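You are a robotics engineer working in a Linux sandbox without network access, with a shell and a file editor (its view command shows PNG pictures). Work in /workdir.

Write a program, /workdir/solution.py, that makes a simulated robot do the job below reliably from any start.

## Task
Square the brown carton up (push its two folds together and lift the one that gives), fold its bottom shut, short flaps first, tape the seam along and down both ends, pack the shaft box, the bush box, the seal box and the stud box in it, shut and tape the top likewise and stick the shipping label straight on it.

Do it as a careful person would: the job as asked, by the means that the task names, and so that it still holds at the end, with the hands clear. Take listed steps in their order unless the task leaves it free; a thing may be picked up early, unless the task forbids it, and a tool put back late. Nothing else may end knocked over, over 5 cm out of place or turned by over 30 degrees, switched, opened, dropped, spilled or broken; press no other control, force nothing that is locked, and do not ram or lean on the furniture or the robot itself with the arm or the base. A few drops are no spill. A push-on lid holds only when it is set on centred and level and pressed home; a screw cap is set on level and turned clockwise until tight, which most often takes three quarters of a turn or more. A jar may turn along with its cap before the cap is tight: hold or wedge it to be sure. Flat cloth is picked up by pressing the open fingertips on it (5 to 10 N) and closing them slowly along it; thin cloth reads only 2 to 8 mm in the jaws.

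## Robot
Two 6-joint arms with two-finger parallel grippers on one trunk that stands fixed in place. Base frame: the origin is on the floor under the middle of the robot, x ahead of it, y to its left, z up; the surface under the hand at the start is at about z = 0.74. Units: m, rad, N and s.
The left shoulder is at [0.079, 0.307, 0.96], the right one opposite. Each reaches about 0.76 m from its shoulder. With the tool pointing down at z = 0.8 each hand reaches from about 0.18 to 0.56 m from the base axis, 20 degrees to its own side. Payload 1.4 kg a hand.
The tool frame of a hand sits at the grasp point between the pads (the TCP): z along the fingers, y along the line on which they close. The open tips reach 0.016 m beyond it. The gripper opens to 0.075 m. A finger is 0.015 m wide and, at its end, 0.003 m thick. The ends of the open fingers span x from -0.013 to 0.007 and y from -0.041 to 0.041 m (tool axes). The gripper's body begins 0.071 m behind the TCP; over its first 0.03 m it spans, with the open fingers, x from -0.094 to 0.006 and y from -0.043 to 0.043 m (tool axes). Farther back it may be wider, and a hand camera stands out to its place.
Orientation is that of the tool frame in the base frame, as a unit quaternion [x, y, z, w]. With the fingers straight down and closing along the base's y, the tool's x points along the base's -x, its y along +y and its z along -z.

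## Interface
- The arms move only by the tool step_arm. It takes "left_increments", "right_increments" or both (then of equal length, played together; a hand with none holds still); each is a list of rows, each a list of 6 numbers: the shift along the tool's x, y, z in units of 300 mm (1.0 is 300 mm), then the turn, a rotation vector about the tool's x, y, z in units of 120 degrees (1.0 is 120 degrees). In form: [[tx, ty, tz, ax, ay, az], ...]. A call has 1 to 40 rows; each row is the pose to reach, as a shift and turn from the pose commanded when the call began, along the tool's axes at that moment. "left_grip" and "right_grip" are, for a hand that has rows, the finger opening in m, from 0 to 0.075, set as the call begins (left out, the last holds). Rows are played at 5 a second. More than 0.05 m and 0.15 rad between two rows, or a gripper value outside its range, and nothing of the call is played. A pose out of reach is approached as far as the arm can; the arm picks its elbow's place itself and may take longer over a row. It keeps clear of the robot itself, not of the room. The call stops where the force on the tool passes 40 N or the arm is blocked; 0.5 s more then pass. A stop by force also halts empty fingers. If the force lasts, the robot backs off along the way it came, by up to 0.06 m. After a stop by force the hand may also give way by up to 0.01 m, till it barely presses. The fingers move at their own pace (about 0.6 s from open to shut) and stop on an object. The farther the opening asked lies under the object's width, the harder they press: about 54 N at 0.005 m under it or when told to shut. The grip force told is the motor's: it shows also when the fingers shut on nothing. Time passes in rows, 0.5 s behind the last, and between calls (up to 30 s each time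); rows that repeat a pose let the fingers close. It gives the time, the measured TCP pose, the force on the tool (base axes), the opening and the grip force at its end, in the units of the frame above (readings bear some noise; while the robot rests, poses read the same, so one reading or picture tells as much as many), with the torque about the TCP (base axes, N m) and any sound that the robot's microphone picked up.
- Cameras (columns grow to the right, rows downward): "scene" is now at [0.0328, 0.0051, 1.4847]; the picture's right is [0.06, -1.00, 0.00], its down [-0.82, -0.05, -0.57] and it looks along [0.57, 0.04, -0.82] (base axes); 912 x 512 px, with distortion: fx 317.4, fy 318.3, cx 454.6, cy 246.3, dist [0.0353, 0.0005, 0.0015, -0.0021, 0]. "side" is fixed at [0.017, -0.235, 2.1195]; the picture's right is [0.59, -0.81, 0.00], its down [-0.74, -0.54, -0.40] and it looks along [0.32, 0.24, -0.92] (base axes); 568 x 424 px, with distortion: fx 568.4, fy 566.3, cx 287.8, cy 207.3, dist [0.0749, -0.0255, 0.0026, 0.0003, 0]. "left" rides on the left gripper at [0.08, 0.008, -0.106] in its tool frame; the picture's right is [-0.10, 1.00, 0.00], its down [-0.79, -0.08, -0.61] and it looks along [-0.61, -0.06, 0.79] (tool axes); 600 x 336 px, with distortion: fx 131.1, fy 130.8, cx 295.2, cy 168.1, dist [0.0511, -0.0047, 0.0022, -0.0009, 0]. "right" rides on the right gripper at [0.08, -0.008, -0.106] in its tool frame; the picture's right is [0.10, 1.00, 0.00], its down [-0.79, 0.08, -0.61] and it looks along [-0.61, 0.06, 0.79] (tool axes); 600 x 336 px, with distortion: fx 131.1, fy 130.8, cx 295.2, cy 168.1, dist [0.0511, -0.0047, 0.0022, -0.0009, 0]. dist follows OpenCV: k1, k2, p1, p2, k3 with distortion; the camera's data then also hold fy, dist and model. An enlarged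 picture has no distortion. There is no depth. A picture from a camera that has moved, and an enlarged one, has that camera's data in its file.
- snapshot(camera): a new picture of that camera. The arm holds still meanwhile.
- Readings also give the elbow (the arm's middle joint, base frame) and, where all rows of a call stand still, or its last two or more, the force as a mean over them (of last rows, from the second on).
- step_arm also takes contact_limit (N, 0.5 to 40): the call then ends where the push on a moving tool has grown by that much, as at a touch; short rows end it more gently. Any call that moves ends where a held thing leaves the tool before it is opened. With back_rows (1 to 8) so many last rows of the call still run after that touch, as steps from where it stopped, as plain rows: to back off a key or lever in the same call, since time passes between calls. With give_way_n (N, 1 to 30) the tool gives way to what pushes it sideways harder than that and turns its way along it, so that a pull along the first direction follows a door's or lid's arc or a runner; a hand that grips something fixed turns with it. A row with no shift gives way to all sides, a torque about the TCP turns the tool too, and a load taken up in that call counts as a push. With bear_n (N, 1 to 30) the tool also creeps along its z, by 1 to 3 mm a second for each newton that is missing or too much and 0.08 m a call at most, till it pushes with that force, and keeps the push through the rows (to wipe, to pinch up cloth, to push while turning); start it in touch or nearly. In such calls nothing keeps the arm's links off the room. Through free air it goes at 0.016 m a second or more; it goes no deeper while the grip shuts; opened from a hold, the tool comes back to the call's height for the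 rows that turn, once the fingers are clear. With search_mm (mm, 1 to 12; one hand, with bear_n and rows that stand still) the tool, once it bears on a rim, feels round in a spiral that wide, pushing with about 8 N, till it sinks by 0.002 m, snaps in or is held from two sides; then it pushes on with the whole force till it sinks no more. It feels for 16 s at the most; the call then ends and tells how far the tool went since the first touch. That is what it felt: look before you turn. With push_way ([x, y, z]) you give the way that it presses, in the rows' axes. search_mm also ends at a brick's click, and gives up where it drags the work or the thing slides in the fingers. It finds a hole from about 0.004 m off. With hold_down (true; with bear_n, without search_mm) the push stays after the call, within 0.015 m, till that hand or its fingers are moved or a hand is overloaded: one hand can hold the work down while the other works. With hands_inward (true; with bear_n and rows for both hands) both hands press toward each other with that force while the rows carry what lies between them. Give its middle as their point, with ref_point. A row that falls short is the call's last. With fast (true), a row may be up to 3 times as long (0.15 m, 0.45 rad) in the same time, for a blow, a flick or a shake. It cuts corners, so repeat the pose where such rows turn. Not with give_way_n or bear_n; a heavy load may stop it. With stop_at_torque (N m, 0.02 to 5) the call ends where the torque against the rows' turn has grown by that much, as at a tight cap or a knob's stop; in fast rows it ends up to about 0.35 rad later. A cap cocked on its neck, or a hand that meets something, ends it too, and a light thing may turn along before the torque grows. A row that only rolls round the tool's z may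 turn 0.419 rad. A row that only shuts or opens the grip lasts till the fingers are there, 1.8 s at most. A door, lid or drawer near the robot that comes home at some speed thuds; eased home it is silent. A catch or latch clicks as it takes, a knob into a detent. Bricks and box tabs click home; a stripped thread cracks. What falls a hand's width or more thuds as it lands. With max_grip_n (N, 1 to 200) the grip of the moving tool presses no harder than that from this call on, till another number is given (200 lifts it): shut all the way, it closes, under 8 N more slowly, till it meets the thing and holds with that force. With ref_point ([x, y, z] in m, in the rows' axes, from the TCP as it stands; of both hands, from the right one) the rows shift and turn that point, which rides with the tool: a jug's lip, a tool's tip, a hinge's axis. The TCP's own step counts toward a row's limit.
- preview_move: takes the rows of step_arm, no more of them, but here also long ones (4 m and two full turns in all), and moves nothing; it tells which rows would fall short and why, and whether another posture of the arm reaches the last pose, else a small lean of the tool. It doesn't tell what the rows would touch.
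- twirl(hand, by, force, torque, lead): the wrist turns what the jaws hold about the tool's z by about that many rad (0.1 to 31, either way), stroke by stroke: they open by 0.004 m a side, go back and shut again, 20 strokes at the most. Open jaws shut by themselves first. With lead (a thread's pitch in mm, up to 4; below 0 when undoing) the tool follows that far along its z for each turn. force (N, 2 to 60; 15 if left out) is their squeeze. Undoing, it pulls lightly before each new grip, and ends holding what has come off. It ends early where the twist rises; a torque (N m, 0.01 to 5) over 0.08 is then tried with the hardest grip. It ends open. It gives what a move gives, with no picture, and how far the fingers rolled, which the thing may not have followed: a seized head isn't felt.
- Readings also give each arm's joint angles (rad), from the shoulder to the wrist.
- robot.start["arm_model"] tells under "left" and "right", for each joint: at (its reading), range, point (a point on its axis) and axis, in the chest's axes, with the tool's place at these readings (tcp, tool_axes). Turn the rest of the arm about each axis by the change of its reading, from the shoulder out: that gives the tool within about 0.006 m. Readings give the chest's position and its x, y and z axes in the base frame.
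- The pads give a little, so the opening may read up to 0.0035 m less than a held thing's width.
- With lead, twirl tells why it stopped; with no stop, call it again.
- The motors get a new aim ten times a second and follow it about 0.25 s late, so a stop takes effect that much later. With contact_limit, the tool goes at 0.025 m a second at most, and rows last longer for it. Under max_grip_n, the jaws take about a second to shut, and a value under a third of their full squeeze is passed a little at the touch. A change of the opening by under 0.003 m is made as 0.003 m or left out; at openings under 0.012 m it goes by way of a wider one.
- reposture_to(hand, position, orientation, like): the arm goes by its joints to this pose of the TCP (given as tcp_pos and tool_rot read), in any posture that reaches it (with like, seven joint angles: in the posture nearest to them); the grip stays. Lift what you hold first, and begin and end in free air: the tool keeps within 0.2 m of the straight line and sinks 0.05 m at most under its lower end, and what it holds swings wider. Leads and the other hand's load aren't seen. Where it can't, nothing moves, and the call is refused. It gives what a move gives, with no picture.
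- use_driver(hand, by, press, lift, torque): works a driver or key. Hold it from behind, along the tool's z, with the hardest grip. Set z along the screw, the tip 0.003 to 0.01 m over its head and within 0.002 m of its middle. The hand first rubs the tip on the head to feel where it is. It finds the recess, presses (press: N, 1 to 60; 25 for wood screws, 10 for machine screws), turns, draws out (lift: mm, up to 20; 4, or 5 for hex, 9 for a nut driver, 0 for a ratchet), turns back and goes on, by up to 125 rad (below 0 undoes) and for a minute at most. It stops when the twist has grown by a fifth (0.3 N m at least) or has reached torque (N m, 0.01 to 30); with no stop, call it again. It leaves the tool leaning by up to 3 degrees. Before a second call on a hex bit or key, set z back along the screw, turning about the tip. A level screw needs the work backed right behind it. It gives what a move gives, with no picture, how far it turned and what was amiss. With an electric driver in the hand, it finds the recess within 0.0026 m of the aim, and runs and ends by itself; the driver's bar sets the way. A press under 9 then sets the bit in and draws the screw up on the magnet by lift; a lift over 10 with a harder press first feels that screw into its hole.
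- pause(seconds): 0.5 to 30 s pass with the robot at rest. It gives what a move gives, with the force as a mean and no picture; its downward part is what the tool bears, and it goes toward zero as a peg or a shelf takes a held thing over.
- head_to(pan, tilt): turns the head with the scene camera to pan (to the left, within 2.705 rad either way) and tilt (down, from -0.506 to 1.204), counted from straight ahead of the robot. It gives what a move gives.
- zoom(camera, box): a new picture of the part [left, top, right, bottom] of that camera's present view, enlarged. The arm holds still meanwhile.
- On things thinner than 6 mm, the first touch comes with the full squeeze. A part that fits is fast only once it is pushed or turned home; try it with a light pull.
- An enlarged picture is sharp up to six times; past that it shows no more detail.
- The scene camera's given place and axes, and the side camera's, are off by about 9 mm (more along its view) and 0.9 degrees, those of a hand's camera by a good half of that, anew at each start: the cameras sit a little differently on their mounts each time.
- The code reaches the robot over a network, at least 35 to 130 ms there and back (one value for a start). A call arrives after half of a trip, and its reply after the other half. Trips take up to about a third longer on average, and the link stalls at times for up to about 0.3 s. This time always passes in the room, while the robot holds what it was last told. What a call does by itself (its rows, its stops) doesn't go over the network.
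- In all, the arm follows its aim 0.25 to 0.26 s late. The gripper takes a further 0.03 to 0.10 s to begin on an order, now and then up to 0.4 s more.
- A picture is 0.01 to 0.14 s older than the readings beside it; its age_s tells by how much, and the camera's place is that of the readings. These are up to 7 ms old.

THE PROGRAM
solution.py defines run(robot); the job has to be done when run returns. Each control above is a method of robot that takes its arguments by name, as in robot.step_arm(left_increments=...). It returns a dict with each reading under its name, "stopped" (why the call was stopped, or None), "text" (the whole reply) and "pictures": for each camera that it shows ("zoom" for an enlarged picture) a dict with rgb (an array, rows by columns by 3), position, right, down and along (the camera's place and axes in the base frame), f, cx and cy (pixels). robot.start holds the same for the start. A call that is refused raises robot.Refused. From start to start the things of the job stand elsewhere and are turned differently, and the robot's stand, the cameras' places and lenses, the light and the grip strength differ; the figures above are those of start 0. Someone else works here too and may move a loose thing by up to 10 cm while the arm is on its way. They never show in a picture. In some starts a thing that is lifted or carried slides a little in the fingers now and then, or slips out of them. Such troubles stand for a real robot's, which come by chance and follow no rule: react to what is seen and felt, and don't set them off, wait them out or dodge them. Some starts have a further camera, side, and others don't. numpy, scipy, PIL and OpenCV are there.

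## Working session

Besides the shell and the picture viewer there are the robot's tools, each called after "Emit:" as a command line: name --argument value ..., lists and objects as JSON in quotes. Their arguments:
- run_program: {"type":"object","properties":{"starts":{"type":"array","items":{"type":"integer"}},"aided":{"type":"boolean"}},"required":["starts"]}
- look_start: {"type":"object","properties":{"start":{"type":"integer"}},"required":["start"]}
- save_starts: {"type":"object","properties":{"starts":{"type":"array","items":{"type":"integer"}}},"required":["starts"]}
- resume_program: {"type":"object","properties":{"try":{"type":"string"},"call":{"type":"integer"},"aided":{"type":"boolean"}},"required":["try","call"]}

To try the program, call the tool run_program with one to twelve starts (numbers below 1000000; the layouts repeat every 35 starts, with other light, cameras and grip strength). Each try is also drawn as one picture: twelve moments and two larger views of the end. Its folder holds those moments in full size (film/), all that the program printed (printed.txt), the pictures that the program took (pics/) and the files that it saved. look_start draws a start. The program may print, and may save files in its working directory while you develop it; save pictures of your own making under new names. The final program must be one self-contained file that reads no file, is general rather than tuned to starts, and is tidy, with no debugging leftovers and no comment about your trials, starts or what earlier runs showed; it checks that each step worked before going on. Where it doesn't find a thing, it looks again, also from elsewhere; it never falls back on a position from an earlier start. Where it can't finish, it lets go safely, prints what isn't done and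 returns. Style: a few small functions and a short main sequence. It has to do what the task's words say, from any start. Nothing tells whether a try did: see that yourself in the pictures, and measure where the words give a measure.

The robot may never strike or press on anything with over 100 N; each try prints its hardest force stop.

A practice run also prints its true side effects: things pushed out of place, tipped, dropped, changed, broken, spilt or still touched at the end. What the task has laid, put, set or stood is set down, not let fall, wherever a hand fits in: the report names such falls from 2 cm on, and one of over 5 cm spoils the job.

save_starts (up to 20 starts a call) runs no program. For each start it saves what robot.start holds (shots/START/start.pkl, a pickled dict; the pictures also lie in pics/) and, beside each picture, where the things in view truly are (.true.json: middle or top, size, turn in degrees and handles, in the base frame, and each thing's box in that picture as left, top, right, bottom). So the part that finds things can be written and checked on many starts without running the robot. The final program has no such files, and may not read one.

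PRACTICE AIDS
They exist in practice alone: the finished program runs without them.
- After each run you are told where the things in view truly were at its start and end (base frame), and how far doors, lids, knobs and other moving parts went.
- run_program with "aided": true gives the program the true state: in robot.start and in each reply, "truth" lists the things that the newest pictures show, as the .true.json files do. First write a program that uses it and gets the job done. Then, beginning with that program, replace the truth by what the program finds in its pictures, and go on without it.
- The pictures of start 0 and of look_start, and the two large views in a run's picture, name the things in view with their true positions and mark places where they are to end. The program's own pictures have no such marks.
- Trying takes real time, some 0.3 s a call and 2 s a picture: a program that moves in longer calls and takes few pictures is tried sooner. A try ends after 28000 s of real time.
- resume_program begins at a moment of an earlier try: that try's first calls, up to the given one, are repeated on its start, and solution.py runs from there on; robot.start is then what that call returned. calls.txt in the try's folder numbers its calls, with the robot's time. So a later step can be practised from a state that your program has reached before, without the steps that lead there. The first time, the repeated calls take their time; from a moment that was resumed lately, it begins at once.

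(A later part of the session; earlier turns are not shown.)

```bash
cd /workdir && cat dev/aid.py dev/debug.py dev/vl.py dev/ev.py dev/dry.py build.py dev/ed.py; grep -n "def find_table" -A32 src_078/d_see.py
```

```text
# ---- aided perception
def truth(rig, snap=True, at=None, radius=0.2):
    seen = rig.__dict__.setdefault('seen', {})
    t = {x['name'].replace('brown carton ', ''): x for x in rig.now.get('truth', [])}
    if any('wall' in k for k in t):
        for k in [k for k in seen if 'wall' in k]: del seen[k]
    seen.update(t)
    return seen
_plain = Rig.call
def _keeping(self, name, **k):
    truth(self); r = _plain(self, name, **k); truth(self); return r
Rig.call = _keeping
def true_tube(t):
    est = []
    for k in ('left wall', 'right wall', 'back wall'):
        if k not in t: continue
        x = t[k]; c = np.array(x['centre']); a = unit(x['axis']); d = c - x['pivot']; d = unit(d - (d @ a) * a)
        if k == 'back wall': s = 180 - x['now']; l = d; w = turn(a, s - 180) @ l; c = c - 0.087 * w
        else: s = x['now']; w = d if k == 'right wall' else -d; l = turn(a, 180 - s) @ w; c = c + 0.122 * l * (1 if k == 'right wall' else -1)
        est.append(np.r_[c, a, l, w, s])
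    if not est: return None
    e = np.mean(est, 0); return dict(c=e[:3], a=unit(e[3:6]), l=unit(e[6:9]), w=unit(e[9:12]), s=e[12])
def need(rig, test, at=None, radius=0.2):
    for n in range(2):
        t = truth(rig, True, at, radius)
        if test(t): return t
        rig.retire()
    raise Trouble('not seen')
def true_pose(x): return flat(*x['centre'][:2], x['yaw'], x['foot_top_z'][0])
def survey(rig):
    rig.blocks['table'] = [block(pose(), [0.15, -1, 0.6], [1.2, 1, 0.82])]
    truth(rig, False); rig.retire()
    for pan, tilt in ((0.7, 1.2), (-0.7, 1.2), (0, 0.65), (0, 1.2), (0, 1.05)):
        rig.call('head_to', pan=pan, tilt=tilt); look(rig); keep_case(rig, f'head {pan} {tilt}', rig.wide)
        if (pan, tilt) == (0, 1.2):
            for k, p in enumerate(([0.16, 0.41], [0.16, -0.41], [-0.03, 0], [-0.07, 0.41], [-0.07, -0.41])): case(rig, f'plate{k}', np.r_[p, 0.89], 0.09)
    find_table(rig, View(rig.now['pictures']['scene']))
    t = rig.seen
    lb = t['shipping label']; F = flat(*lb['centre'][:2], lb['yaw'] + 90) @ pose([0.026, 0, 0]); note(rig, 'feeder', F); find_label(rig)
    rig.places['gun home'] = find_gun(rig); find_carton(rig, 'flat')
    for name in BOXES: find_box(rig, name)
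def find_gun(rig):
    t = truth(rig, True, rig.places['gun'][:3, 3] if 'gun' in rig.places else rig.seen['red tape gun']['centre'], 0.08)
    case(rig, 'gun', t['red tape gun']['centre'], 0.18); log('gun', t['red tape gun']['centre'], t['red tape gun']['yaw'], t['red tape gun']['tilt'])
    return note(rig, 'gun', true_pose(t['red tape gun'])) if 'red tape gun' in t else rig.places['gun']
def find_box(rig, name):
    t = truth(rig, True, rig.places[name][:3, 3] if name in rig.places else rig.seen[name]['centre'], 0.1)
    if name in t:
        log(name, t[name]['centre'], t[name]['yaw'], t[name]['tilt'])
        if np.linalg.norm(np.subtract(t[name]['centre'], rig.__dict__.setdefault('boxed', {}).get(name, 0))) > 0.004: case(rig, name, t[name]['centre'], 0.13); rig.boxed[name] = t[name]['centre']
    return note(rig, name, true_pose(t[name])) if name in t else rig.places[name]
def flaps(t): return ' '.join(f"{''.join(w[0] for w in k.split())}={x['now']:.0f}" for k, x in sorted(t.items()) if 'now' in x and abs(x['now']) > 2)
def find_carton(rig, shape):
    t = need(rig, true_tube, rig.places['carton'][:3, 3] + 0.07 * Z if 'carton' in rig.places else None); f = true_tube(t); yaw = np.degrees(np.arctan2(-f['l'][0], f['l'][1]))
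    C = flat(*f['c'][:2], yaw)
    if shape == 'flat': C = C @ pose([0, 0.087, 0])
    case(rig, shape, C[:3, 3] + 0.08 * Z, 0.25)
    log('carton', shape, C[:2, 3], round(f['c'][2], 3), round(yaw, 1), flaps(t))
    end = shape.split()[0]; upright = abs(f['a'][2]) > 0.97
    if shape != 'flat' and (abs(f['s'] - 90) > 14 or upright != (shape != 'lying')): raise Trouble('carton in a wrong state')
    if end in CREASE:
        a = find_flaps(rig, C, end)
        if abs(f['c'][2] - TABLE - CREASE[end] + DEPTH) > 0.012: raise Trouble('carton at a wrong height')
        if min(a['far'], a['near']) < {'open': -20, 'ajar': 30, 'shut': 80}[shape.split()[1]]: raise Trouble('flaps wrong')
    return note(rig, 'carton', C, shape)
def find_flaps(rig, C, end):
    t = truth(rig); out = {}
    for k, x in t.items():
        if k.endswith(end + ' flap'):
            p = put(np.linalg.inv(C), x['pivot'])
            if p[2] > 0.05: out[('left' if p[1] > 0 else 'right') if k[0] in 'lr' else ('far' if p[0] > 0 else 'near')] = x['now']
    return {k: out.get(k, 0) for k in ('left', 'right', 'far', 'near')}
def find_packed(rig, C, name):
    case(rig, 'packed', put(C, 0.05 * Z), 0.2); t = truth(rig)
    for n in BOXES: log('  in', n, put(np.linalg.inv(C), t[n]['centre']), round(wrap(t[n]['yaw'] - yaw_of(C), 180)), t[n]['tilt'])
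def find_shear(rig, C):
    f = true_tube(truth(rig))
    if f and f['s'] > 35 and inspect.stack(0)[1].function == 'square_up': case(rig, 'shear', f['c'], 0.25)
    return round(f['s'], 1) if f else -1
def true_gun(rig):
    G = rig.at('right') @ np.linalg.inv(TAPING_GRASP)
    x = truth(rig, True, put(G, ROLLER), 0.1).get('red tape gun')
    if not x: return None
    c = put(G, [0, 0, 0.029]); h = put(G, [-0.0935, -0.0168, 0.029])
    R = Rotation.align_vectors([np.subtract(x['handles'][0], x['centre']), G[:3, 2]], [h - c, G[:3, 2]], weights=[100, 0.001])[0].as_matrix()
    return np.array(x['centre']) + R @ (put(G, ROLLER) - c), put(G, ROLLER)
def find_roller(rig, guess):
    case(rig, 'roller', guess, 0.11); p = true_gun(rig)[0]; ray = unit(p - rig.wide['position'])
    return axes(ray, Z).T[:2], p
def turn_report(rig, stage):
    f = true_tube(truth(rig)); C, p, a = stage
    return f and (put(np.linalg.inv(C), f['c']), round(f['s']), 'axis', C[:3, :3].T @ f['a'], [put(np.linalg.inv(C), tip_of(rig.at(h))) - p for h in HANDS])
def tape_shot(rig, C, end): case(rig, 'taped', put(C, CREASE[end] * Z), 0.17)
def roller_report(rig, C, end):
    g = true_gun(rig); t = truth(rig, False); f = true_tube(t)
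    if g is None: return ''
    mm = lambda p: ((put(np.linalg.inv(C), p) - (CREASE[end] + 0.0035) * Z) * 1000).round().astype(int).tolist()
    return f"true {mm(g[0])} read {mm(g[1])} box {mm(f['c'])[:2] if f else ''}"
def case(rig, name, point, radius):
    look(rig, np.asarray(point, float), radius)
    keep_case(rig, name, rig.now['pictures']['zoom'])
def keep_case(rig, name, picture):
    with open('cases.pk', 'ab') as f: pickle.dump((name, rig.n, picture, dict(rig.seen), {h: (rig.at(h), rig.opening(h)) for h in HANDS}), f)
def find_label(rig):
    x = truth(rig)['shipping label']; case(rig, 'feeder', x['centre'], 0.12); rig.places['label'] = flat(*x['centre'][:2], x['yaw'] + 90, 0.815); return rig.places['label']
def find_held_label(rig, P):
    case(rig, 'label', P[:3, 3], 0.13); x = truth(rig)['shipping label']; log('label', x['centre'], x['yaw'], x['tilt'], x['foot_top_z']); return flat(*x['centre'][:2], x['yaw'] + 90, P[2, 3])

import inspect
SNAP = {'slide_box', 'bend', 'Stroke', 'roll', 'hold_down', 'pack', 'take_label', 'press_label'}
_traced = Rig.call
def _trace(self, name, **k):
    r = _traced(self, name, **k)
    if name not in ('step_arm', 'pause'): return r
    who = [f.function for f in inspect.stack(0)[1:12] if f.function not in ('call', 'play', 'move', '<lambda>', '<genexpr>', 'run', '<module>')]
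    t = {x['name'].replace('brown carton ', ''): x for x in r.get('truth', [])}; f = true_tube(t) or true_tube(self.seen)
    C = flat(*f['c'][:2], np.degrees(np.arctan2(-f['l'][0], f['l'][1]))) if f else pose()
    mm = lambda p: np.round(np.asarray(p) * 1000).astype(int).tolist()
    hands = ' '.join(f"{h[0].upper()}{mm(put(np.linalg.inv(C), tip_of(self.at(h))))}F{np.round(C[:3, :3].T @ self.force(h)).astype(int).tolist()}o{1000 * self.opening(h):.0f}" for h in HANDS if h + '_increments' in k or name == 'pause')
    things = ' '.join(f"{n[:4]}{mm(t[n]['centre'])}/{t[n]['yaw']:.0f}/{t[n]['tilt']}" for n in (*BOXES, 'shipping label', 'red tape gun') if n in t and np.linalg.norm(np.subtract(t[n]['centre'], self.__dict__.setdefault('was', {}).get(n, 0))) > 0.0015 and not self.was.update({n: t[n]['centre']}))
    print(self.n, f"{r['time']:.0f}", '<'.join(who[:3]), f"C{mm(f['c']) if f else ''}/{yaw_of(C):.0f}/{np.degrees(np.arccos(min(1, abs(f['a'][2])))) if f else 0:.0f}", flaps({a: b for a, b in t.items() if a[:2] != 'le' or 'flap' in a if a[:7] != 'right w'}), hands, things, r.get('heard') or '', (r['stopped'] or '')[:70], file=open('t.txt', 'a'))
    if SNAP & set(who[:3]) and 'travel' not in who and self.n - getattr(self, 'snapped', 0) > 2:
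        hand = 'right' if 'roll' in who or 'take_label' in who else 'left'
        point = tip_of(self.at(hand)) if {'slide_box', 'take_label', 'press_label'} & set(who) else put(C, [0, 0, f['c'][2] - TABLE + 0.05])
        keep = self.now.get('truth'); case(self, 'snap', point, 0.2); self.snapped = self.n
    return r
Rig.call = _trace


# ---- development only
import pickle, time, traceback
from PIL import Image
np.set_printoptions(precision=3, suppress=True, linewidth=200)
T0 = time.time()
def log(*a): print(*a, file=open('o.txt', 'a'))
def shot(rig, name, camera='scene'):
    Image.fromarray(rig.call('snapshot', camera=camera)['pictures'][camera]['rgb']).save(name + '.png')
_call = Rig.call
def call(self, name, **k):
    self.n = getattr(self, 'n', 0) + 1; r = _call(self, name, **k)
    short = [v for a, v in r.items() if 'out of reach' in a]
    if r.get('stopped') or short: log('  STOP', self.n, str(r['stopped'])[:100], [x[:100] for x in short])
    return r
Rig.call = call
def run(robot):
    global STEPS
    rig = Rig(robot); states = {}
    if 'choose' in globals(): STEPS = choose(rig) or STEPS
    if FROM:
        states = {k: v for k, v in pickle.load(open(f'/workdir/runs/{FROM}/steps.pk', 'rb')).items() if k <= FIRST}
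        state = pickle.loads(states[FIRST]); state['now'].update(rig.now); rig.__dict__.update(state)
    def keep(i):
        states[i] = pickle.dumps({**{k: v for k, v in rig.__dict__.items() if k != 'robot'}, 'now': {k: v for k, v in rig.now.items() if k not in ('pictures', 'text')}})
        pickle.dump(states, open('steps.pk', 'wb'))
    for i, (name, step) in list(enumerate(STEPS))[FIRST:LAST + 1]:
        keep(i); log(f'== {i} {name}: call {getattr(rig, "n", 0)} t {rig.now["time"]:.0f} cpu {time.process_time():.0f} real {time.time() - T0:.0f}')
        try: step(rig)
        except Exception:
            log(traceback.format_exc()[-900:]); shot(rig, 'fail'); return
    keep(i + 1); log(f'== {i + 1} end: call {rig.n} t {rig.now["time"]:.0f} real {time.time() - T0:.0f}')
    if 'extra' in globals(): extra(rig)
IDS = {0: (0.715, 0.474), 1: (0.628, 0.256), 2: (0.681, 0.296), 3: (0.618, 0.419), 4: (0.514, 0.372), 5: (0.657, 0.217), 6: (0.479, 0.432), 7: (0.678, 0.203), 8: (0.653, 0.43), 9: (0.573, 0.331), 10: (0.731, 0.395), 11: (0.6, 0.187), 12: (0.474, 0.52), 13: (0.656, 0.513), 14: (0.576, 0.382), 15: (0.595, 0.473), 16: (0.575, 0.201), 17: (0.651, 0.368), 18: (0.563, 0.183), 19: (0.605, 0.214), 20: (0.662, 0.332), 21: (0.704, 0.321), 22: (0.412, 0.265), 23: (0.738, 0.358), 24: (0.559, 0.278), 25: (0.53, 0.38), 26: (0.72, 0.479), 27: (0.393, 0.534), 28: (0.616, 0.397), 29: (0.576, 0.41), 30: (0.654, 0.459), 31: (0.648, 0.315), 32: (0.541, 0.229), 33: (0.555, 0.318), 34: (0.573, 0.582)}
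def layout(rig):
    c = truth(rig)['shaft box']['centre'][:2]; return min(IDS, key=lambda s: np.hypot(*np.subtract(IDS[s], c)))
import sys; sys.path.insert(0,'/workdir/dev')
exec(open('/workdir/dev/lib.py').read())
exec('def true_tube' + open('/workdir/dev/aid.py').read().split('def true_tube')[1].split('def need')[0])
from cases import cases
import os, time
class Replay(Rig):
    """gives a stored picture for any look"""
    def __init__(s):
        s.blocks={}; s.places={}; s.holds={}; s.load={h:NOTHING for h in HANDS}; s.mount=np.eye(4); s.grey=np.zeros(3); s.now={}
    def use(s,c):
        s.c=c; s.hands=c[4]
        for h in HANDS: s.now[h+'_opening']=c[4][h][1]
        s.load['right']=balls_of('gun',np.linalg.inv(TAPING_GRASP)) if 0.018<c[4]['right'][1]<0.026 else NOTHING
    def at(s,h): return s.hands[h][0]
    def call(s,name,**k): return {'pictures':{'scene':s.c[2],'zoom':s.c[2]}}
    def retire(s,*a): raise Trouble('retire')
def draw(view,rgb,faces,col=(255,0,0),seen=True):
    P=edge_pieces(faces); ok=in_sight(view,P,faces) if seen else np.ones(len(P),bool); im=np.ascontiguousarray(rgb).copy()
    for a,b in view.pixels(P[ok]): cv2.line(im,tuple(np.int32(a*16)),tuple(np.int32(b*16)),col,1,cv2.LINE_AA,4)
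    return im
def sheet(ims,cols,scale,fn='/workdir/v/a.png'):
    ims=[cv2.resize(i,None,fx=scale,fy=scale,interpolation=cv2.INTER_AREA) for i in ims]; h=max(i.shape[0] for i in ims); w=max(i.shape[1] for i in ims)
    S=np.zeros((h*-(-len(ims)//cols),w*cols,3),np.uint8)
    for k,i in enumerate(ims): S[k//cols*h:k//cols*h+i.shape[0],k%cols*w:k%cols*w+i.shape[1]]=i
    Image.fromarray(S).save(fn)
def text(im,s): return cv2.putText(np.ascontiguousarray(im),s,(5,28),0,0.9,(255,255,0),2)
RUNS=[d.split('/')[3] for d in sorted(glob.glob('/workdir/runs/*/cases.pk')) if int(d.split('/')[3][:3])>=76]
def keep_match(*a): global LAST; LAST=a; return ''
log=lambda *a: None
def true_pose(x): return flat(*x['centre'][:2], x['yaw'])
def grey_of(pic):
    v=View(pic); L=np.log(cv2.GaussianBlur(np.float32(pic['rgb']),(0,0),1.1)+2); T=np.dstack([0*L[...,0],-np.diff(L)])
    return np.median(T[v.cover(face([0.05,-0.15,0.89],0.08*X,0.3*Y)[None])],0)
def truth_of(c):
    """(looks name, true pose) of a case"""
    n,t=c[0],c[3]
    if n in BOXES: return n,true_pose(t[n])
    if n=='gun': return n,true_pose(t['red tape gun'])
    if n=='feeder': x=t['shipping label']; return 'label',flat(*x['centre'][:2],x['yaw']+90)
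    if n in ('flat','lying','shear','tipped') or n.split()[0] in CREASE:
        f=true_tube(t); C=flat(*f['c'][:2],np.degrees(np.arctan2(-f['l'][0],f['l'][1])))
        if n.split()[0] in CREASE: return n.split()[0],C
        return 'tipped' if n=='tipped' else 'tube',C@pose([0,0.087*np.cos(np.radians(f['s'])),0])
    return None,None
def keep_plate(*a): global PL; PL=a
def ground_error(pic,A,B):
    """how far points seen through mount A land from where mount B has them"""
    a,b=View(pic,A),View(pic,B); P=np.array([[.45,0,.74],[.45,0,.93],[.6,.45,.77],[.3,.4,.77],[.45,-.3,.77],[.35,-.5,.81]])
    d=((P-b.eye[:3,3])@b.eye[:3,:3])@a.eye[:3,:3].T; Q=a.eye[:3,3]+d*((P[:,2]-a.eye[2,3])/d[:,2])[:,None]; return (Q-P)[:,:2]*1000
def calibrated(run):
    cs=cases(run); s=int(run[9:]); rig=Replay(); c=[c for c in cs if c[0]=='head 0 1.05'][0]; rig.wide=c[2]; balance(rig)
    rig.use(c)
    rig.views=[head_view(rig,[c for c in cs if c[0]=='head 0 1.2'][0][2]),head_view(rig,c[2])]; calibrate(rig,rig.views); return rig,cs
class Robot0:
    def __init__(s,st): s.start=st
"""ev.py kinds(comma) runs-glob : errors of the finders"""
exec(open('/workdir/dev/vl.py').read())
import fnmatch, multiprocessing as mp
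def true_flaps(t,C,end):
    out={}
    for k,x in t.items():
        if k.endswith(end+' flap'):
            p=put(np.linalg.inv(C),x['pivot'])
            if p[2]>0.05 and np.linalg.norm(p[:2])<0.14: out[('left' if p[1]>0 else 'right') if k[0] in 'lr' else ('far' if p[0]>0 else 'near')]=x['now']
    return [out.get(k,np.nan) for k in ('left','right','far','near')]
def one(run):
    rig,cs=calibrated(run); out=[]; g=np.random.default_rng(1); last=None
    for c in cs:
        try: k,T=truth_of(c)
        except Exception: continue
        if k is None or not any(k.endswith(x) for x in KINDS): continue
        key=(k,T.round(3).tobytes(),c[4]['left'][0].round(2).tobytes(),c[4]['right'][0].round(2).tobytes())
        if key==last: continue
        last=key; rig.use(c); L=LOOKS[k]; t0=time.process_time()
        L.check(rig,T@flat(*g.uniform(-.015,.015,2),g.uniform(-7,7),0)); _,view,v,q,shown=LAST
        e=np.r_[(v[:2]-T[:2,3])*1000,wrap(v[2]-yaw_of(T),180)]; tr=[]
        if k in CREASE: tr=np.r_[true_tube(c[3])['s']-90,true_flaps(c[3],T,k)]
        if k in('tube','tipped'): tr=[true_tube(c[3])['s']]
        im=text(draw(view,c[2]['rgb'],placed(L.shape,v))[:,130:780],f'{run[:3]}/{run[9:]} {c[1]} q{q:.2f}')
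        out.append((run,c[0],c[1],e,v[3:],np.array(tr),q,shown,time.process_time()-t0,im))
    return out
KINDS=sys.argv[1].split(',')
with mp.Pool(2) as p: R=sum(p.map(one,[r for r in RUNS if fnmatch.fnmatch(r,sys.argv[2])]),[])
bad=[]
for n in sorted({r[1] for r in R}):
    S=[r for r in R if r[1]==n]; E=np.array([r[3] for r in S])
    print(n,len(S),'median',np.median(E,0).round(1),'p90',np.percentile(abs(E),90,0).round(1),'q',np.percentile([r[6] for r in S],[0,10,50]).round(2),'shown',np.percentile([r[7] for r in S],[0,10,50]).round(2),f'cpu {np.mean([r[8] for r in S]):.1f}')
    for r in S:
        d=np.nan_to_num(abs(r[4]-r[5])) if len(r[5]) else np.zeros(1)
        if len(d)==5:
            if r[5][3]>30 or r[5][4]>30: d[1:3]=0
            d[0]=0
        sev=max(np.hypot(*r[3][:2])/6,abs(r[3][2])/3,d.max()/(9 if len(d)>1 else 4),(1-r[6])/0.35)
        if sev>1: bad.append((sev,r))
bad.sort(key=lambda p:-p[0]); print(len(bad),'bad')
for sev,r in bad[:int(os.environ.get('N',12))]: print(' ',r[0],r[1],r[2],r[3].round(1),r[4].round(),r[5].round(),f'q {r[6]:.2f} shown {r[7]:.2f}')
if bad: sheet([r[9] for _,r in bad[:9]],3,0.85)
"""dry.py [noise] layouts... : runs the job on an ideal robot and reports reach and clearance."""
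import sys, time, traceback, inspect
exec(open('/workdir/dev/lib.py').read())
exec('def true_tube' + open('/workdir/dev/aid.py').read().split('def true_tube')[1].split('def need')[0])
def true_pose(x): return flat(*x['centre'][:2], x['yaw'], x['foot_top_z'][0])
def show(T): return f'({T[0,3]:.2f},{T[1,3]:.2f},{yaw_of(T):.0f})'
LAY = pickle.load(open('/workdir/dev/layouts.pk', 'rb'))
class Robot:
    def __init__(s, start):
        s.start = start; s.T = {h: pose(start[h + '_tcp_pos'], Rotation.from_quat(start[h + '_tool_rot']).as_matrix()) for h in HANDS}
        s.open = {h: 0.075 for h in HANDS}; s.t = 0; s.width = 0; s.worst = {}; s.cpu = time.process_time()
    def reply(s):
        r = {'stopped': None, 'time': s.t}
        for h in HANDS: r.update({h + '_tcp_pos': s.T[h][:3, 3], h + '_tool_rot': Rotation.from_matrix(s.T[h][:3, :3]).as_quat(), h + '_opening': s.open[h]})
        return r
    def flag(s, what, v):
        who = [f.function for f in inspect.stack(0)[2:9] if f.function not in ('call', 'play', 'move', 'step_arm', 'track', 'shift', '<lambda>', 'grip', 'wrapped')][:2]
        k = (what, '<'.join(who)); s.worst[k] = min(v, s.worst.get(k, 9))
    def step_arm(s, **a):
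        rows = {}
        for h in HANDS:
            if h + '_grip' in a: s.open[h] = max(a[h + '_grip'], s.width if a[h + '_grip'] == 0 else 0)
            if h + '_increments' not in a: continue
            inc = np.array(a[h + '_increments']); P = [s.T[h] @ pose(r[:3] * 0.3, Rotation.from_rotvec(r[3:] * np.radians(120)).as_matrix()) for r in inc]
            if any(d > 0.05 or g > 0.15 for d, g in map(gap, [s.T[h]] + P, P)): s.flag('STEP', -1)
            rows[h] = P; s.T[h] = P[-1]; n = len(P)
        balls = {}
        for h in HANDS:
            q = np.array([joints(h, T) for T in rows.get(h, [s.T[h]])]); balls[h] = arm_balls(h, q, s.rig.riding(h, s.open[h]))
            if h not in rows: continue
            m = np.minimum(q - LOW, HIGH - q).min(0)
            if m.min() < -0.03: s.flag(f'{h[0]} joint{m.argmin() + 1}', m.min())
            for name, bl in [('body', BODY)] + list(s.rig.blocks.items()):
                if name in ('carton', 'table') or name == s.target: continue
                c = clearance(balls[h], bl).min()
                if c < (-0.006 if name == 'body' else -0.002): s.flag(f'{h[0]} {name}', c)
        c = min(clearance(balls['left'][min(i, len(balls['left']) - 1)][None], [], balls['right'][min(i, len(balls['right']) - 1)])[0] for i in range(0, n, 2))
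        if c < 0.005: s.flag('arms', c)
        s.t += n / 5 + 0.6; return s.reply()
    def pause(s, seconds): s.t += seconds; return s.reply()
    def head_to(s, **a): s.t += 1; return s.reply()
def jitter(T, d, a): return pose(T[:3, 3] + NOISE * np.r_[RNG.uniform(-d, d, 2), 0], turn(Z, NOISE * RNG.uniform(-a, a)) @ T[:3, :3])
def find(rig, name): return note(rig, name, rig.places[name])
def has_moved(rig, name): return False
def find_carton(rig, shape): return note(rig, 'carton', rig.places['carton'], shape)
def find_tube(rig): return note_tube(rig, rig.places['carton'], rig.shear)
def true_shear(rig): return rig.shear
def find_roller(rig, guess): return None
def find_packed(*a): pass
def find_flaps(rig, C, end): return dict(rig.__dict__.setdefault('bent', {}).get(end, dict(left=0, right=0, far=0, near=0)))
def _bent(rig, on, spans, *a):
    who = inspect.stack(0)[2]; end = who.frame.f_locals['end']; a = find_flaps(rig, None, end)
    a.update(dict(far=50, near=50) if 'long' in who.function else dict(near=40) if on.__name__ == 'trap' else dict(left=90, right=90)); rig.bent[end] = a
def turn_report(*a): pass
def tape_shot(*a): pass
def flaps(*a): pass
def truth(*a): pass
Rig.anchor = lambda s, h: s.adrift.discard(h)
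Rig.allows = lambda *a: True
def span(rig): rig.sp = getattr(rig, 'sp', 0.1) - 0.002; return rig.sp
def roller_report(*a): return ''
def find_label(rig): return rig.places['label']
def find_held_label(rig, P): return P
def wrap_fn(name, before=None, after=None):
    f = globals()[name]
    def wrapped(rig, *a, **k):
        if before: before(rig, *a)
        r = f(rig, *a, **k)
        if after: after(rig, *a)
        return r
    globals()[name] = wrapped
def _p(rig, hand, name, grasp, width, *a): rig.robot.width = width; rig.robot.target = name; rig.robot.count[name] = rig.robot.count.get(name, 0) + 1
wrap_fn('pick', _p, lambda rig, *a: setattr(rig.robot, 'width', 0))
wrap_fn('tape_left_end', lambda rig, *a: setattr(Rig, 'heard', property(lambda s: 'snap', lambda s, v: None)))
def _d(rig, start, goal, *a):
    rig.robot.count['drag'] = rig.robot.count.get('drag', 0) + 1; rig.places['carton'] = jitter(goal, 0.015, 3)
wrap_fn('drag', None, _d)
wrap_fn('turn_over', None, lambda rig, *a: rig.places.update(carton=jitter(rig.places['carton'], 0.008, 3)))
wrap_fn('bend', None, _bent)
Stroke.touch = lambda s, *a: s.roll(*a)
wrap_fn('crack_open', None, lambda rig, *a: setattr(rig, 'shear', 45))
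wrap_fn('lift_fold', None, lambda rig, C, angles: setattr(rig, 'shear', min(90, angles[-1])))
wrap_fn('fold_short_flaps', None, lambda rig, *a: rig.places.update(carton=jitter(rig.places['carton'], 0.015, 3)))
if 'slide_box' in globals():
    def _s(rig, name, place, *a): os.environ.get('V') and print(' slide', name, show(rig.places[name]), show(place)); rig.robot.count['slide'] = rig.robot.count.get('slide', 0) + 1; note(rig, name, jitter(place, 0.01, 8))
    wrap_fn('slide_box', lambda rig, name, *a: setattr(rig.robot, 'target', name), _s)
wrap_fn('swing_poses_', None) if 0 else 0
wrap_fn('swing_to', lambda rig, *a: rig.robot.count.update(swing=rig.robot.count.get('swing', 0) + 1))
wrap_fn('take_label', lambda rig, *a: setattr(rig.robot, 'target', 'feeder'))
def setup(s):
    start = pickle.load(open(f'/workdir/shots/{s}/start.pkl', 'rb')); robot = Robot(start); rig = robot.rig = Rig(robot); robot.target = None; robot.count = {}
    t = {k.replace('brown carton ', ''): v for k, v in LAY[s].items()}
    fs = glob.glob(f'/workdir/runs/064_start{s}/data.pk')
    if fs: T, d = pickle.load(open(fs[0], 'rb')); t.update({k.replace('brown carton ', ''): v for k, v in T.items()}); find_table(rig, View(d['wide']))
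    else:
        near, right, left, foot, a, b = TABLES[s]
        rig.table = block(pose(), [near, right, -2], [near + 0.7, left, 0]); rig.blocks['table'] = [block(pose(), [near - 0.02, right, 0.6], [1.2, left, TABLE])]
        rig.blocks['leaflet'] = [block(pose([foot - 0.005, 0, TABLE], turn(Y, 12)), [0, a - 0.01, 0], [0.12, b + 0.01, 0.29])]
    lb = t['shipping label']; rig.places['label'] = flat(*lb['centre'][:2], lb['yaw'] + 90, 0.815); note(rig, 'feeder', flat(*lb['centre'][:2], lb['yaw'] + 90) @ pose([0.026, 0, 0]))
    f = true_tube(t); note_tube(rig, flat(*f['c'][:2], np.degrees(np.arctan2(-f['l'][0], f['l'][1]))) @ pose([0, 0.087, 0]), 0)
    rig.places['gun home'] = note(rig, 'gun', true_pose(t['red tape gun']) if 'red tape gun' in t else flat(lb['centre'][0] + 0.05, lb['centre'][1] + 0.17, 0))
    for b in BOXES: note(rig, b, true_pose(t[b]))
    rig.retire(); rig.shear = 0
    return rig
TABLES = pickle.load(open('/workdir/dev/tables.pk', 'rb'))
import os
log = lambda *a: a[0] == 'no way' and print(*a)
if os.environ.get('NOLEAD'): STIFFNESS = STIFFNESS * 1000
if __name__ == '__main__':
    NOISE = float(sys.argv[1]); last = int(sys.argv[2])
    for s in map(int, sys.argv[3:]) if sys.argv[3:] else range(35):
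        RNG = np.random.default_rng(s); t0 = time.process_time(); rig = setup(s); err = ''
        for i, (name, step) in list(enumerate(STEPS))[1:last + 1]:
            rig.robot.target = None
            try: step(rig)
            except Trouble as e: err = f'FAIL {i} {e} @' + '<'.join(f.name for f in traceback.extract_tb(e.__traceback__)[::-1][:4] if f.name != 'wrapped'); break
        R = rig.robot
        print(s, f't {R.t:.0f} cpu {time.process_time() - t0:.0f}', {k[:4]: v for k, v in R.count.items()}, *(show(rig.places[k]) for k in ('squaring', 'station', 'bench', 'bottom taping') if k in rig.places), err,
              '; '.join(f'{k[0]} {v:.3f} {k[1]}' for k, v in R.worst.items()), flush=True)
"""build.py final | [aid] [RUN FIRST] [to LAST] [+file]"""
import sys, glob, pickle, re
a = sys.argv[1:]
parts = sorted(glob.glob('/workdir/src/*.py'))
text = lambda fs: ''.join(open(f).read() for f in fs)
if a == ['final']:
    s = re.sub(r'^ *log\(.*\n', '', text(parts), flags=re.M)
else:
    extra = [x[1:] for x in a if x[0] == '+']; a = [x for x in a if x[0] != '+']
    aid = 'aid' in a; a = [x for x in a if x != 'aid']; last = 99
    if 'to' in a: last = int(a[a.index('to') + 1]); a = a[:a.index('to')]
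    run = (a[0] if '_' in a[0] else glob.glob(f'/workdir/runs/{int(a[0]):03d}_*')[0].split('/')[-1]) if a else None; first = int(a[1]) if a else 0
    k = next(i for i, f in enumerate(parts) if 'e_job' in f)
    s = text(parts[:k] + ['/workdir/dev/aid.py'] * aid + parts[k:] + ['/workdir/dev/debug.py'] + extra) + f'FROM, FIRST, LAST = {run!r}, {first}, min({last}, len(STEPS) - 1)\n'
    if run: print(run, 'call', pickle.loads(pickle.load(open(f'/workdir/runs/{run}/steps.pk', 'rb'))[first])['n'])
open('/workdir/solution.py', 'w').write(s); compile(s, 'solution.py', 'exec')
K, B, T, S, J = (f'/workdir/src/{n}.py' for n in ('a_kin', 'b_rig', 'c_things', 'd_see', 'e_job'))
def sub(f, a, b):
    s = open(f).read(); assert s.count(a) == 1, (a, s.count(a)); open(f, 'w').write(s.replace(a, b))
def cut(f, start, stop, new=''):
    s = open(f).read(); assert s.count(start) == 1, (start, s.count(start)); i = s.index(start); k = s.index(stop, i + len(start)) if stop else len(s)
    open(f, 'w').write(s[:i] + new + s[k:])
57:def find_table(rig, view):
58-    """The table's edges and the leaflet that stands on it."""
59-    rgb, places = view.plan(TABLE, 0.004)
60-    hue, saturation, value = colours(rgb)
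61-    wood = ndimage.binary_opening((abs(hue - 40) < 22) & (saturation > 0.25), iterations=2)
62-    top = places[patches(wood)[0]]
63-    near = np.percentile(top[:, 0], 0.3) + 0.012
64-    right, left = np.percentile(top[top[:, 0] < near + 0.4, 1], [0.2, 99.8])
65-    rig.table = block(pose(), [near, right, -2], [near + 0.7, left, 0])
66-    rig.blocks['table'] = [block(pose(), [near - 0.02, right, 0.6], [1.2, left, TABLE])]
67-    pale = (saturation < 0.5 * np.median(saturation[wood])) & (value > np.median(value[wood])) & (places[..., 0] > near + 0.35)
68-    sheet = places[patches(ndimage.binary_opening(ndimage.binary_closing(pale, iterations=2), iterations=2))[0]]
69-    foot = np.percentile(sheet[:, 0], 1)
70-    right, left = np.percentile(sheet[sheet[:, 0] < foot + 0.06, 1], [1, 99])
71-    rig.blocks['leaflet'] = [block(pose([foot - 0.005, 0, TABLE], turn(Y, 12)), [0, right - 0.01, 0], [0.12, left + 0.01, 0.29])]
72-    log('table', near, rig.table[0][1, 3] + rig.table[1][1] * np.array([-1, 1]), 'leaflet', foot, right, left)
```

```bash
cd /workdir && cat dev/cases.py dev/lib.py; time python3 dev/ev.py bottom,top '07[68]*' 2>&1 | tail -30
```

```text
import pickle, sys, glob
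from PIL import Image
def cases(run):
    out = []
    with open(f'/workdir/runs/{run}/cases.pk', 'rb') as f:
        while True:
            try: out.append(pickle.load(f))
            except EOFError: return out
if __name__ == '__main__':
    files = []
    for a in sys.argv[1:]:
        run, calls = a.split(':')
        for c in cases(run):
            if str(c[1]) in calls.split(',') or c[0] in calls.split(','):
                fn = f'/tmp/c_{run}_{c[1]}.png'; Image.fromarray(c[2]['rgb']).save(fn); files.append(fn)
    print(' '.join(files))
import glob, json, pickle, sys
import numpy as np
from PIL import Image
for f in sorted(glob.glob('/workdir/src/*.py')):
    if 'e_job' in f and 'survey' not in globals(): survey=None
    exec(open(f).read())
np.set_printoptions(precision=3, suppress=True, linewidth=200)
log=print
def pic(f):
    c=json.load(open(f[:-4]+'.json')); c['rgb']=np.array(Image.open(f).convert('RGB')); return c
class Fake(Rig):
    def __init__(s):
        s.blocks={}; s.places={}; s.load={h:np.zeros((0,4)) for h in HANDS}; s.now={'left_opening':0.075,'right_opening':0.075}
bottom ajar 9 median [0.4 0.8 1.7] p90 [31.4 16.   2.2] q [0.53 0.6  0.63] shown [1. 1. 1.] cpu 0.8
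bottom open 89 median [-0.6 -0.7  1.5] p90 [11.1  3.   2. ] q [0.57 0.63 0.75] shown [0.6  0.93 1.  ] cpu 0.8
bottom shut 51 median [-2.1  0.8  1.4] p90 [31.5 11.8  6. ] q [0.47 0.57 0.69] shown [0.47 0.65 0.93] cpu 0.8
84 bad
  078_start14 bottom shut 352 [-78.   21.5   1.1] [-2. 39. -1. 18. 55.] [ -2.  94. 101.  90.  90.] q 0.78 shown 0.65
  078_start8 bottom shut 289 [-74.8  28.    0.2] [-3. 44. -1. 18. 47.] [-2. 92. 94. 90. 90.] q 0.83 shown 0.48
  078_start4 bottom open 239 [ 5.7  2.9 -1.6] [ -0.   0. -12.   9.  -1.] [ -2. 101. 101.  10.  -2.] q 0.58 shown 0.60
  076_start2 bottom open 178 [13.4 -2.8  1. ] [  1.   2. 115.   3.   1.] [ -2. 101. 100.   1.   0.] q 0.81 shown 0.94
  076_start25 bottom open 151 [-9.9 -3.7  0.8] [  0.   9.  92. -12.   9.] [ -2. 104. 105.  -1.  -1.] q 0.77 shown 1.00
  078_start8 bottom shut 311 [0.4 0.2 1.5] [-2.  9. 17. 77.  2.] [-2. 92. 94. 90. 90.] q 0.89 shown 0.96
  078_start8 bottom shut 318 [-0.   0.2  1.5] [-3.  9. 17. 77.  2.] [-2. 92. 94. 90. 90.] q 0.88 shown 0.95
  078_start7 bottom shut 256 [-24.2  -1.7   7.2] [-5. 90. 34.  2. 66.] [-2. 95. 95. 90. 89.] q 0.68 shown 0.63
  078_start1 bottom shut 334 [-0.2 -0.7  1.5] [-2.  5. 87. 75.  3.] [-2. 96. 92. 90. 90.] q 0.80 shown 0.93
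  078_start7 bottom shut 352 [ 0.2 -1.4  1.1] [-3.  8. 87. 76.  3.] [-2. 95. 95. 90. 90.] q 0.77 shown 0.96
  078_start19 bottom open 137 [-11.9   1.7   1.5] [-1. 88.  9. -9.  8.] [ 1. 99. 96.  0.  0.] q 0.71 shown 1.00
  078_start19 bottom open 139 [-9.1  1.1  1.5] [-1. 89.  9. -7.  7.] [ 1. 99. 96.  0.  0.] q 0.71 shown 1.00
real	1m18.225s
user	2m4.822s
sys	0m2.172s
```

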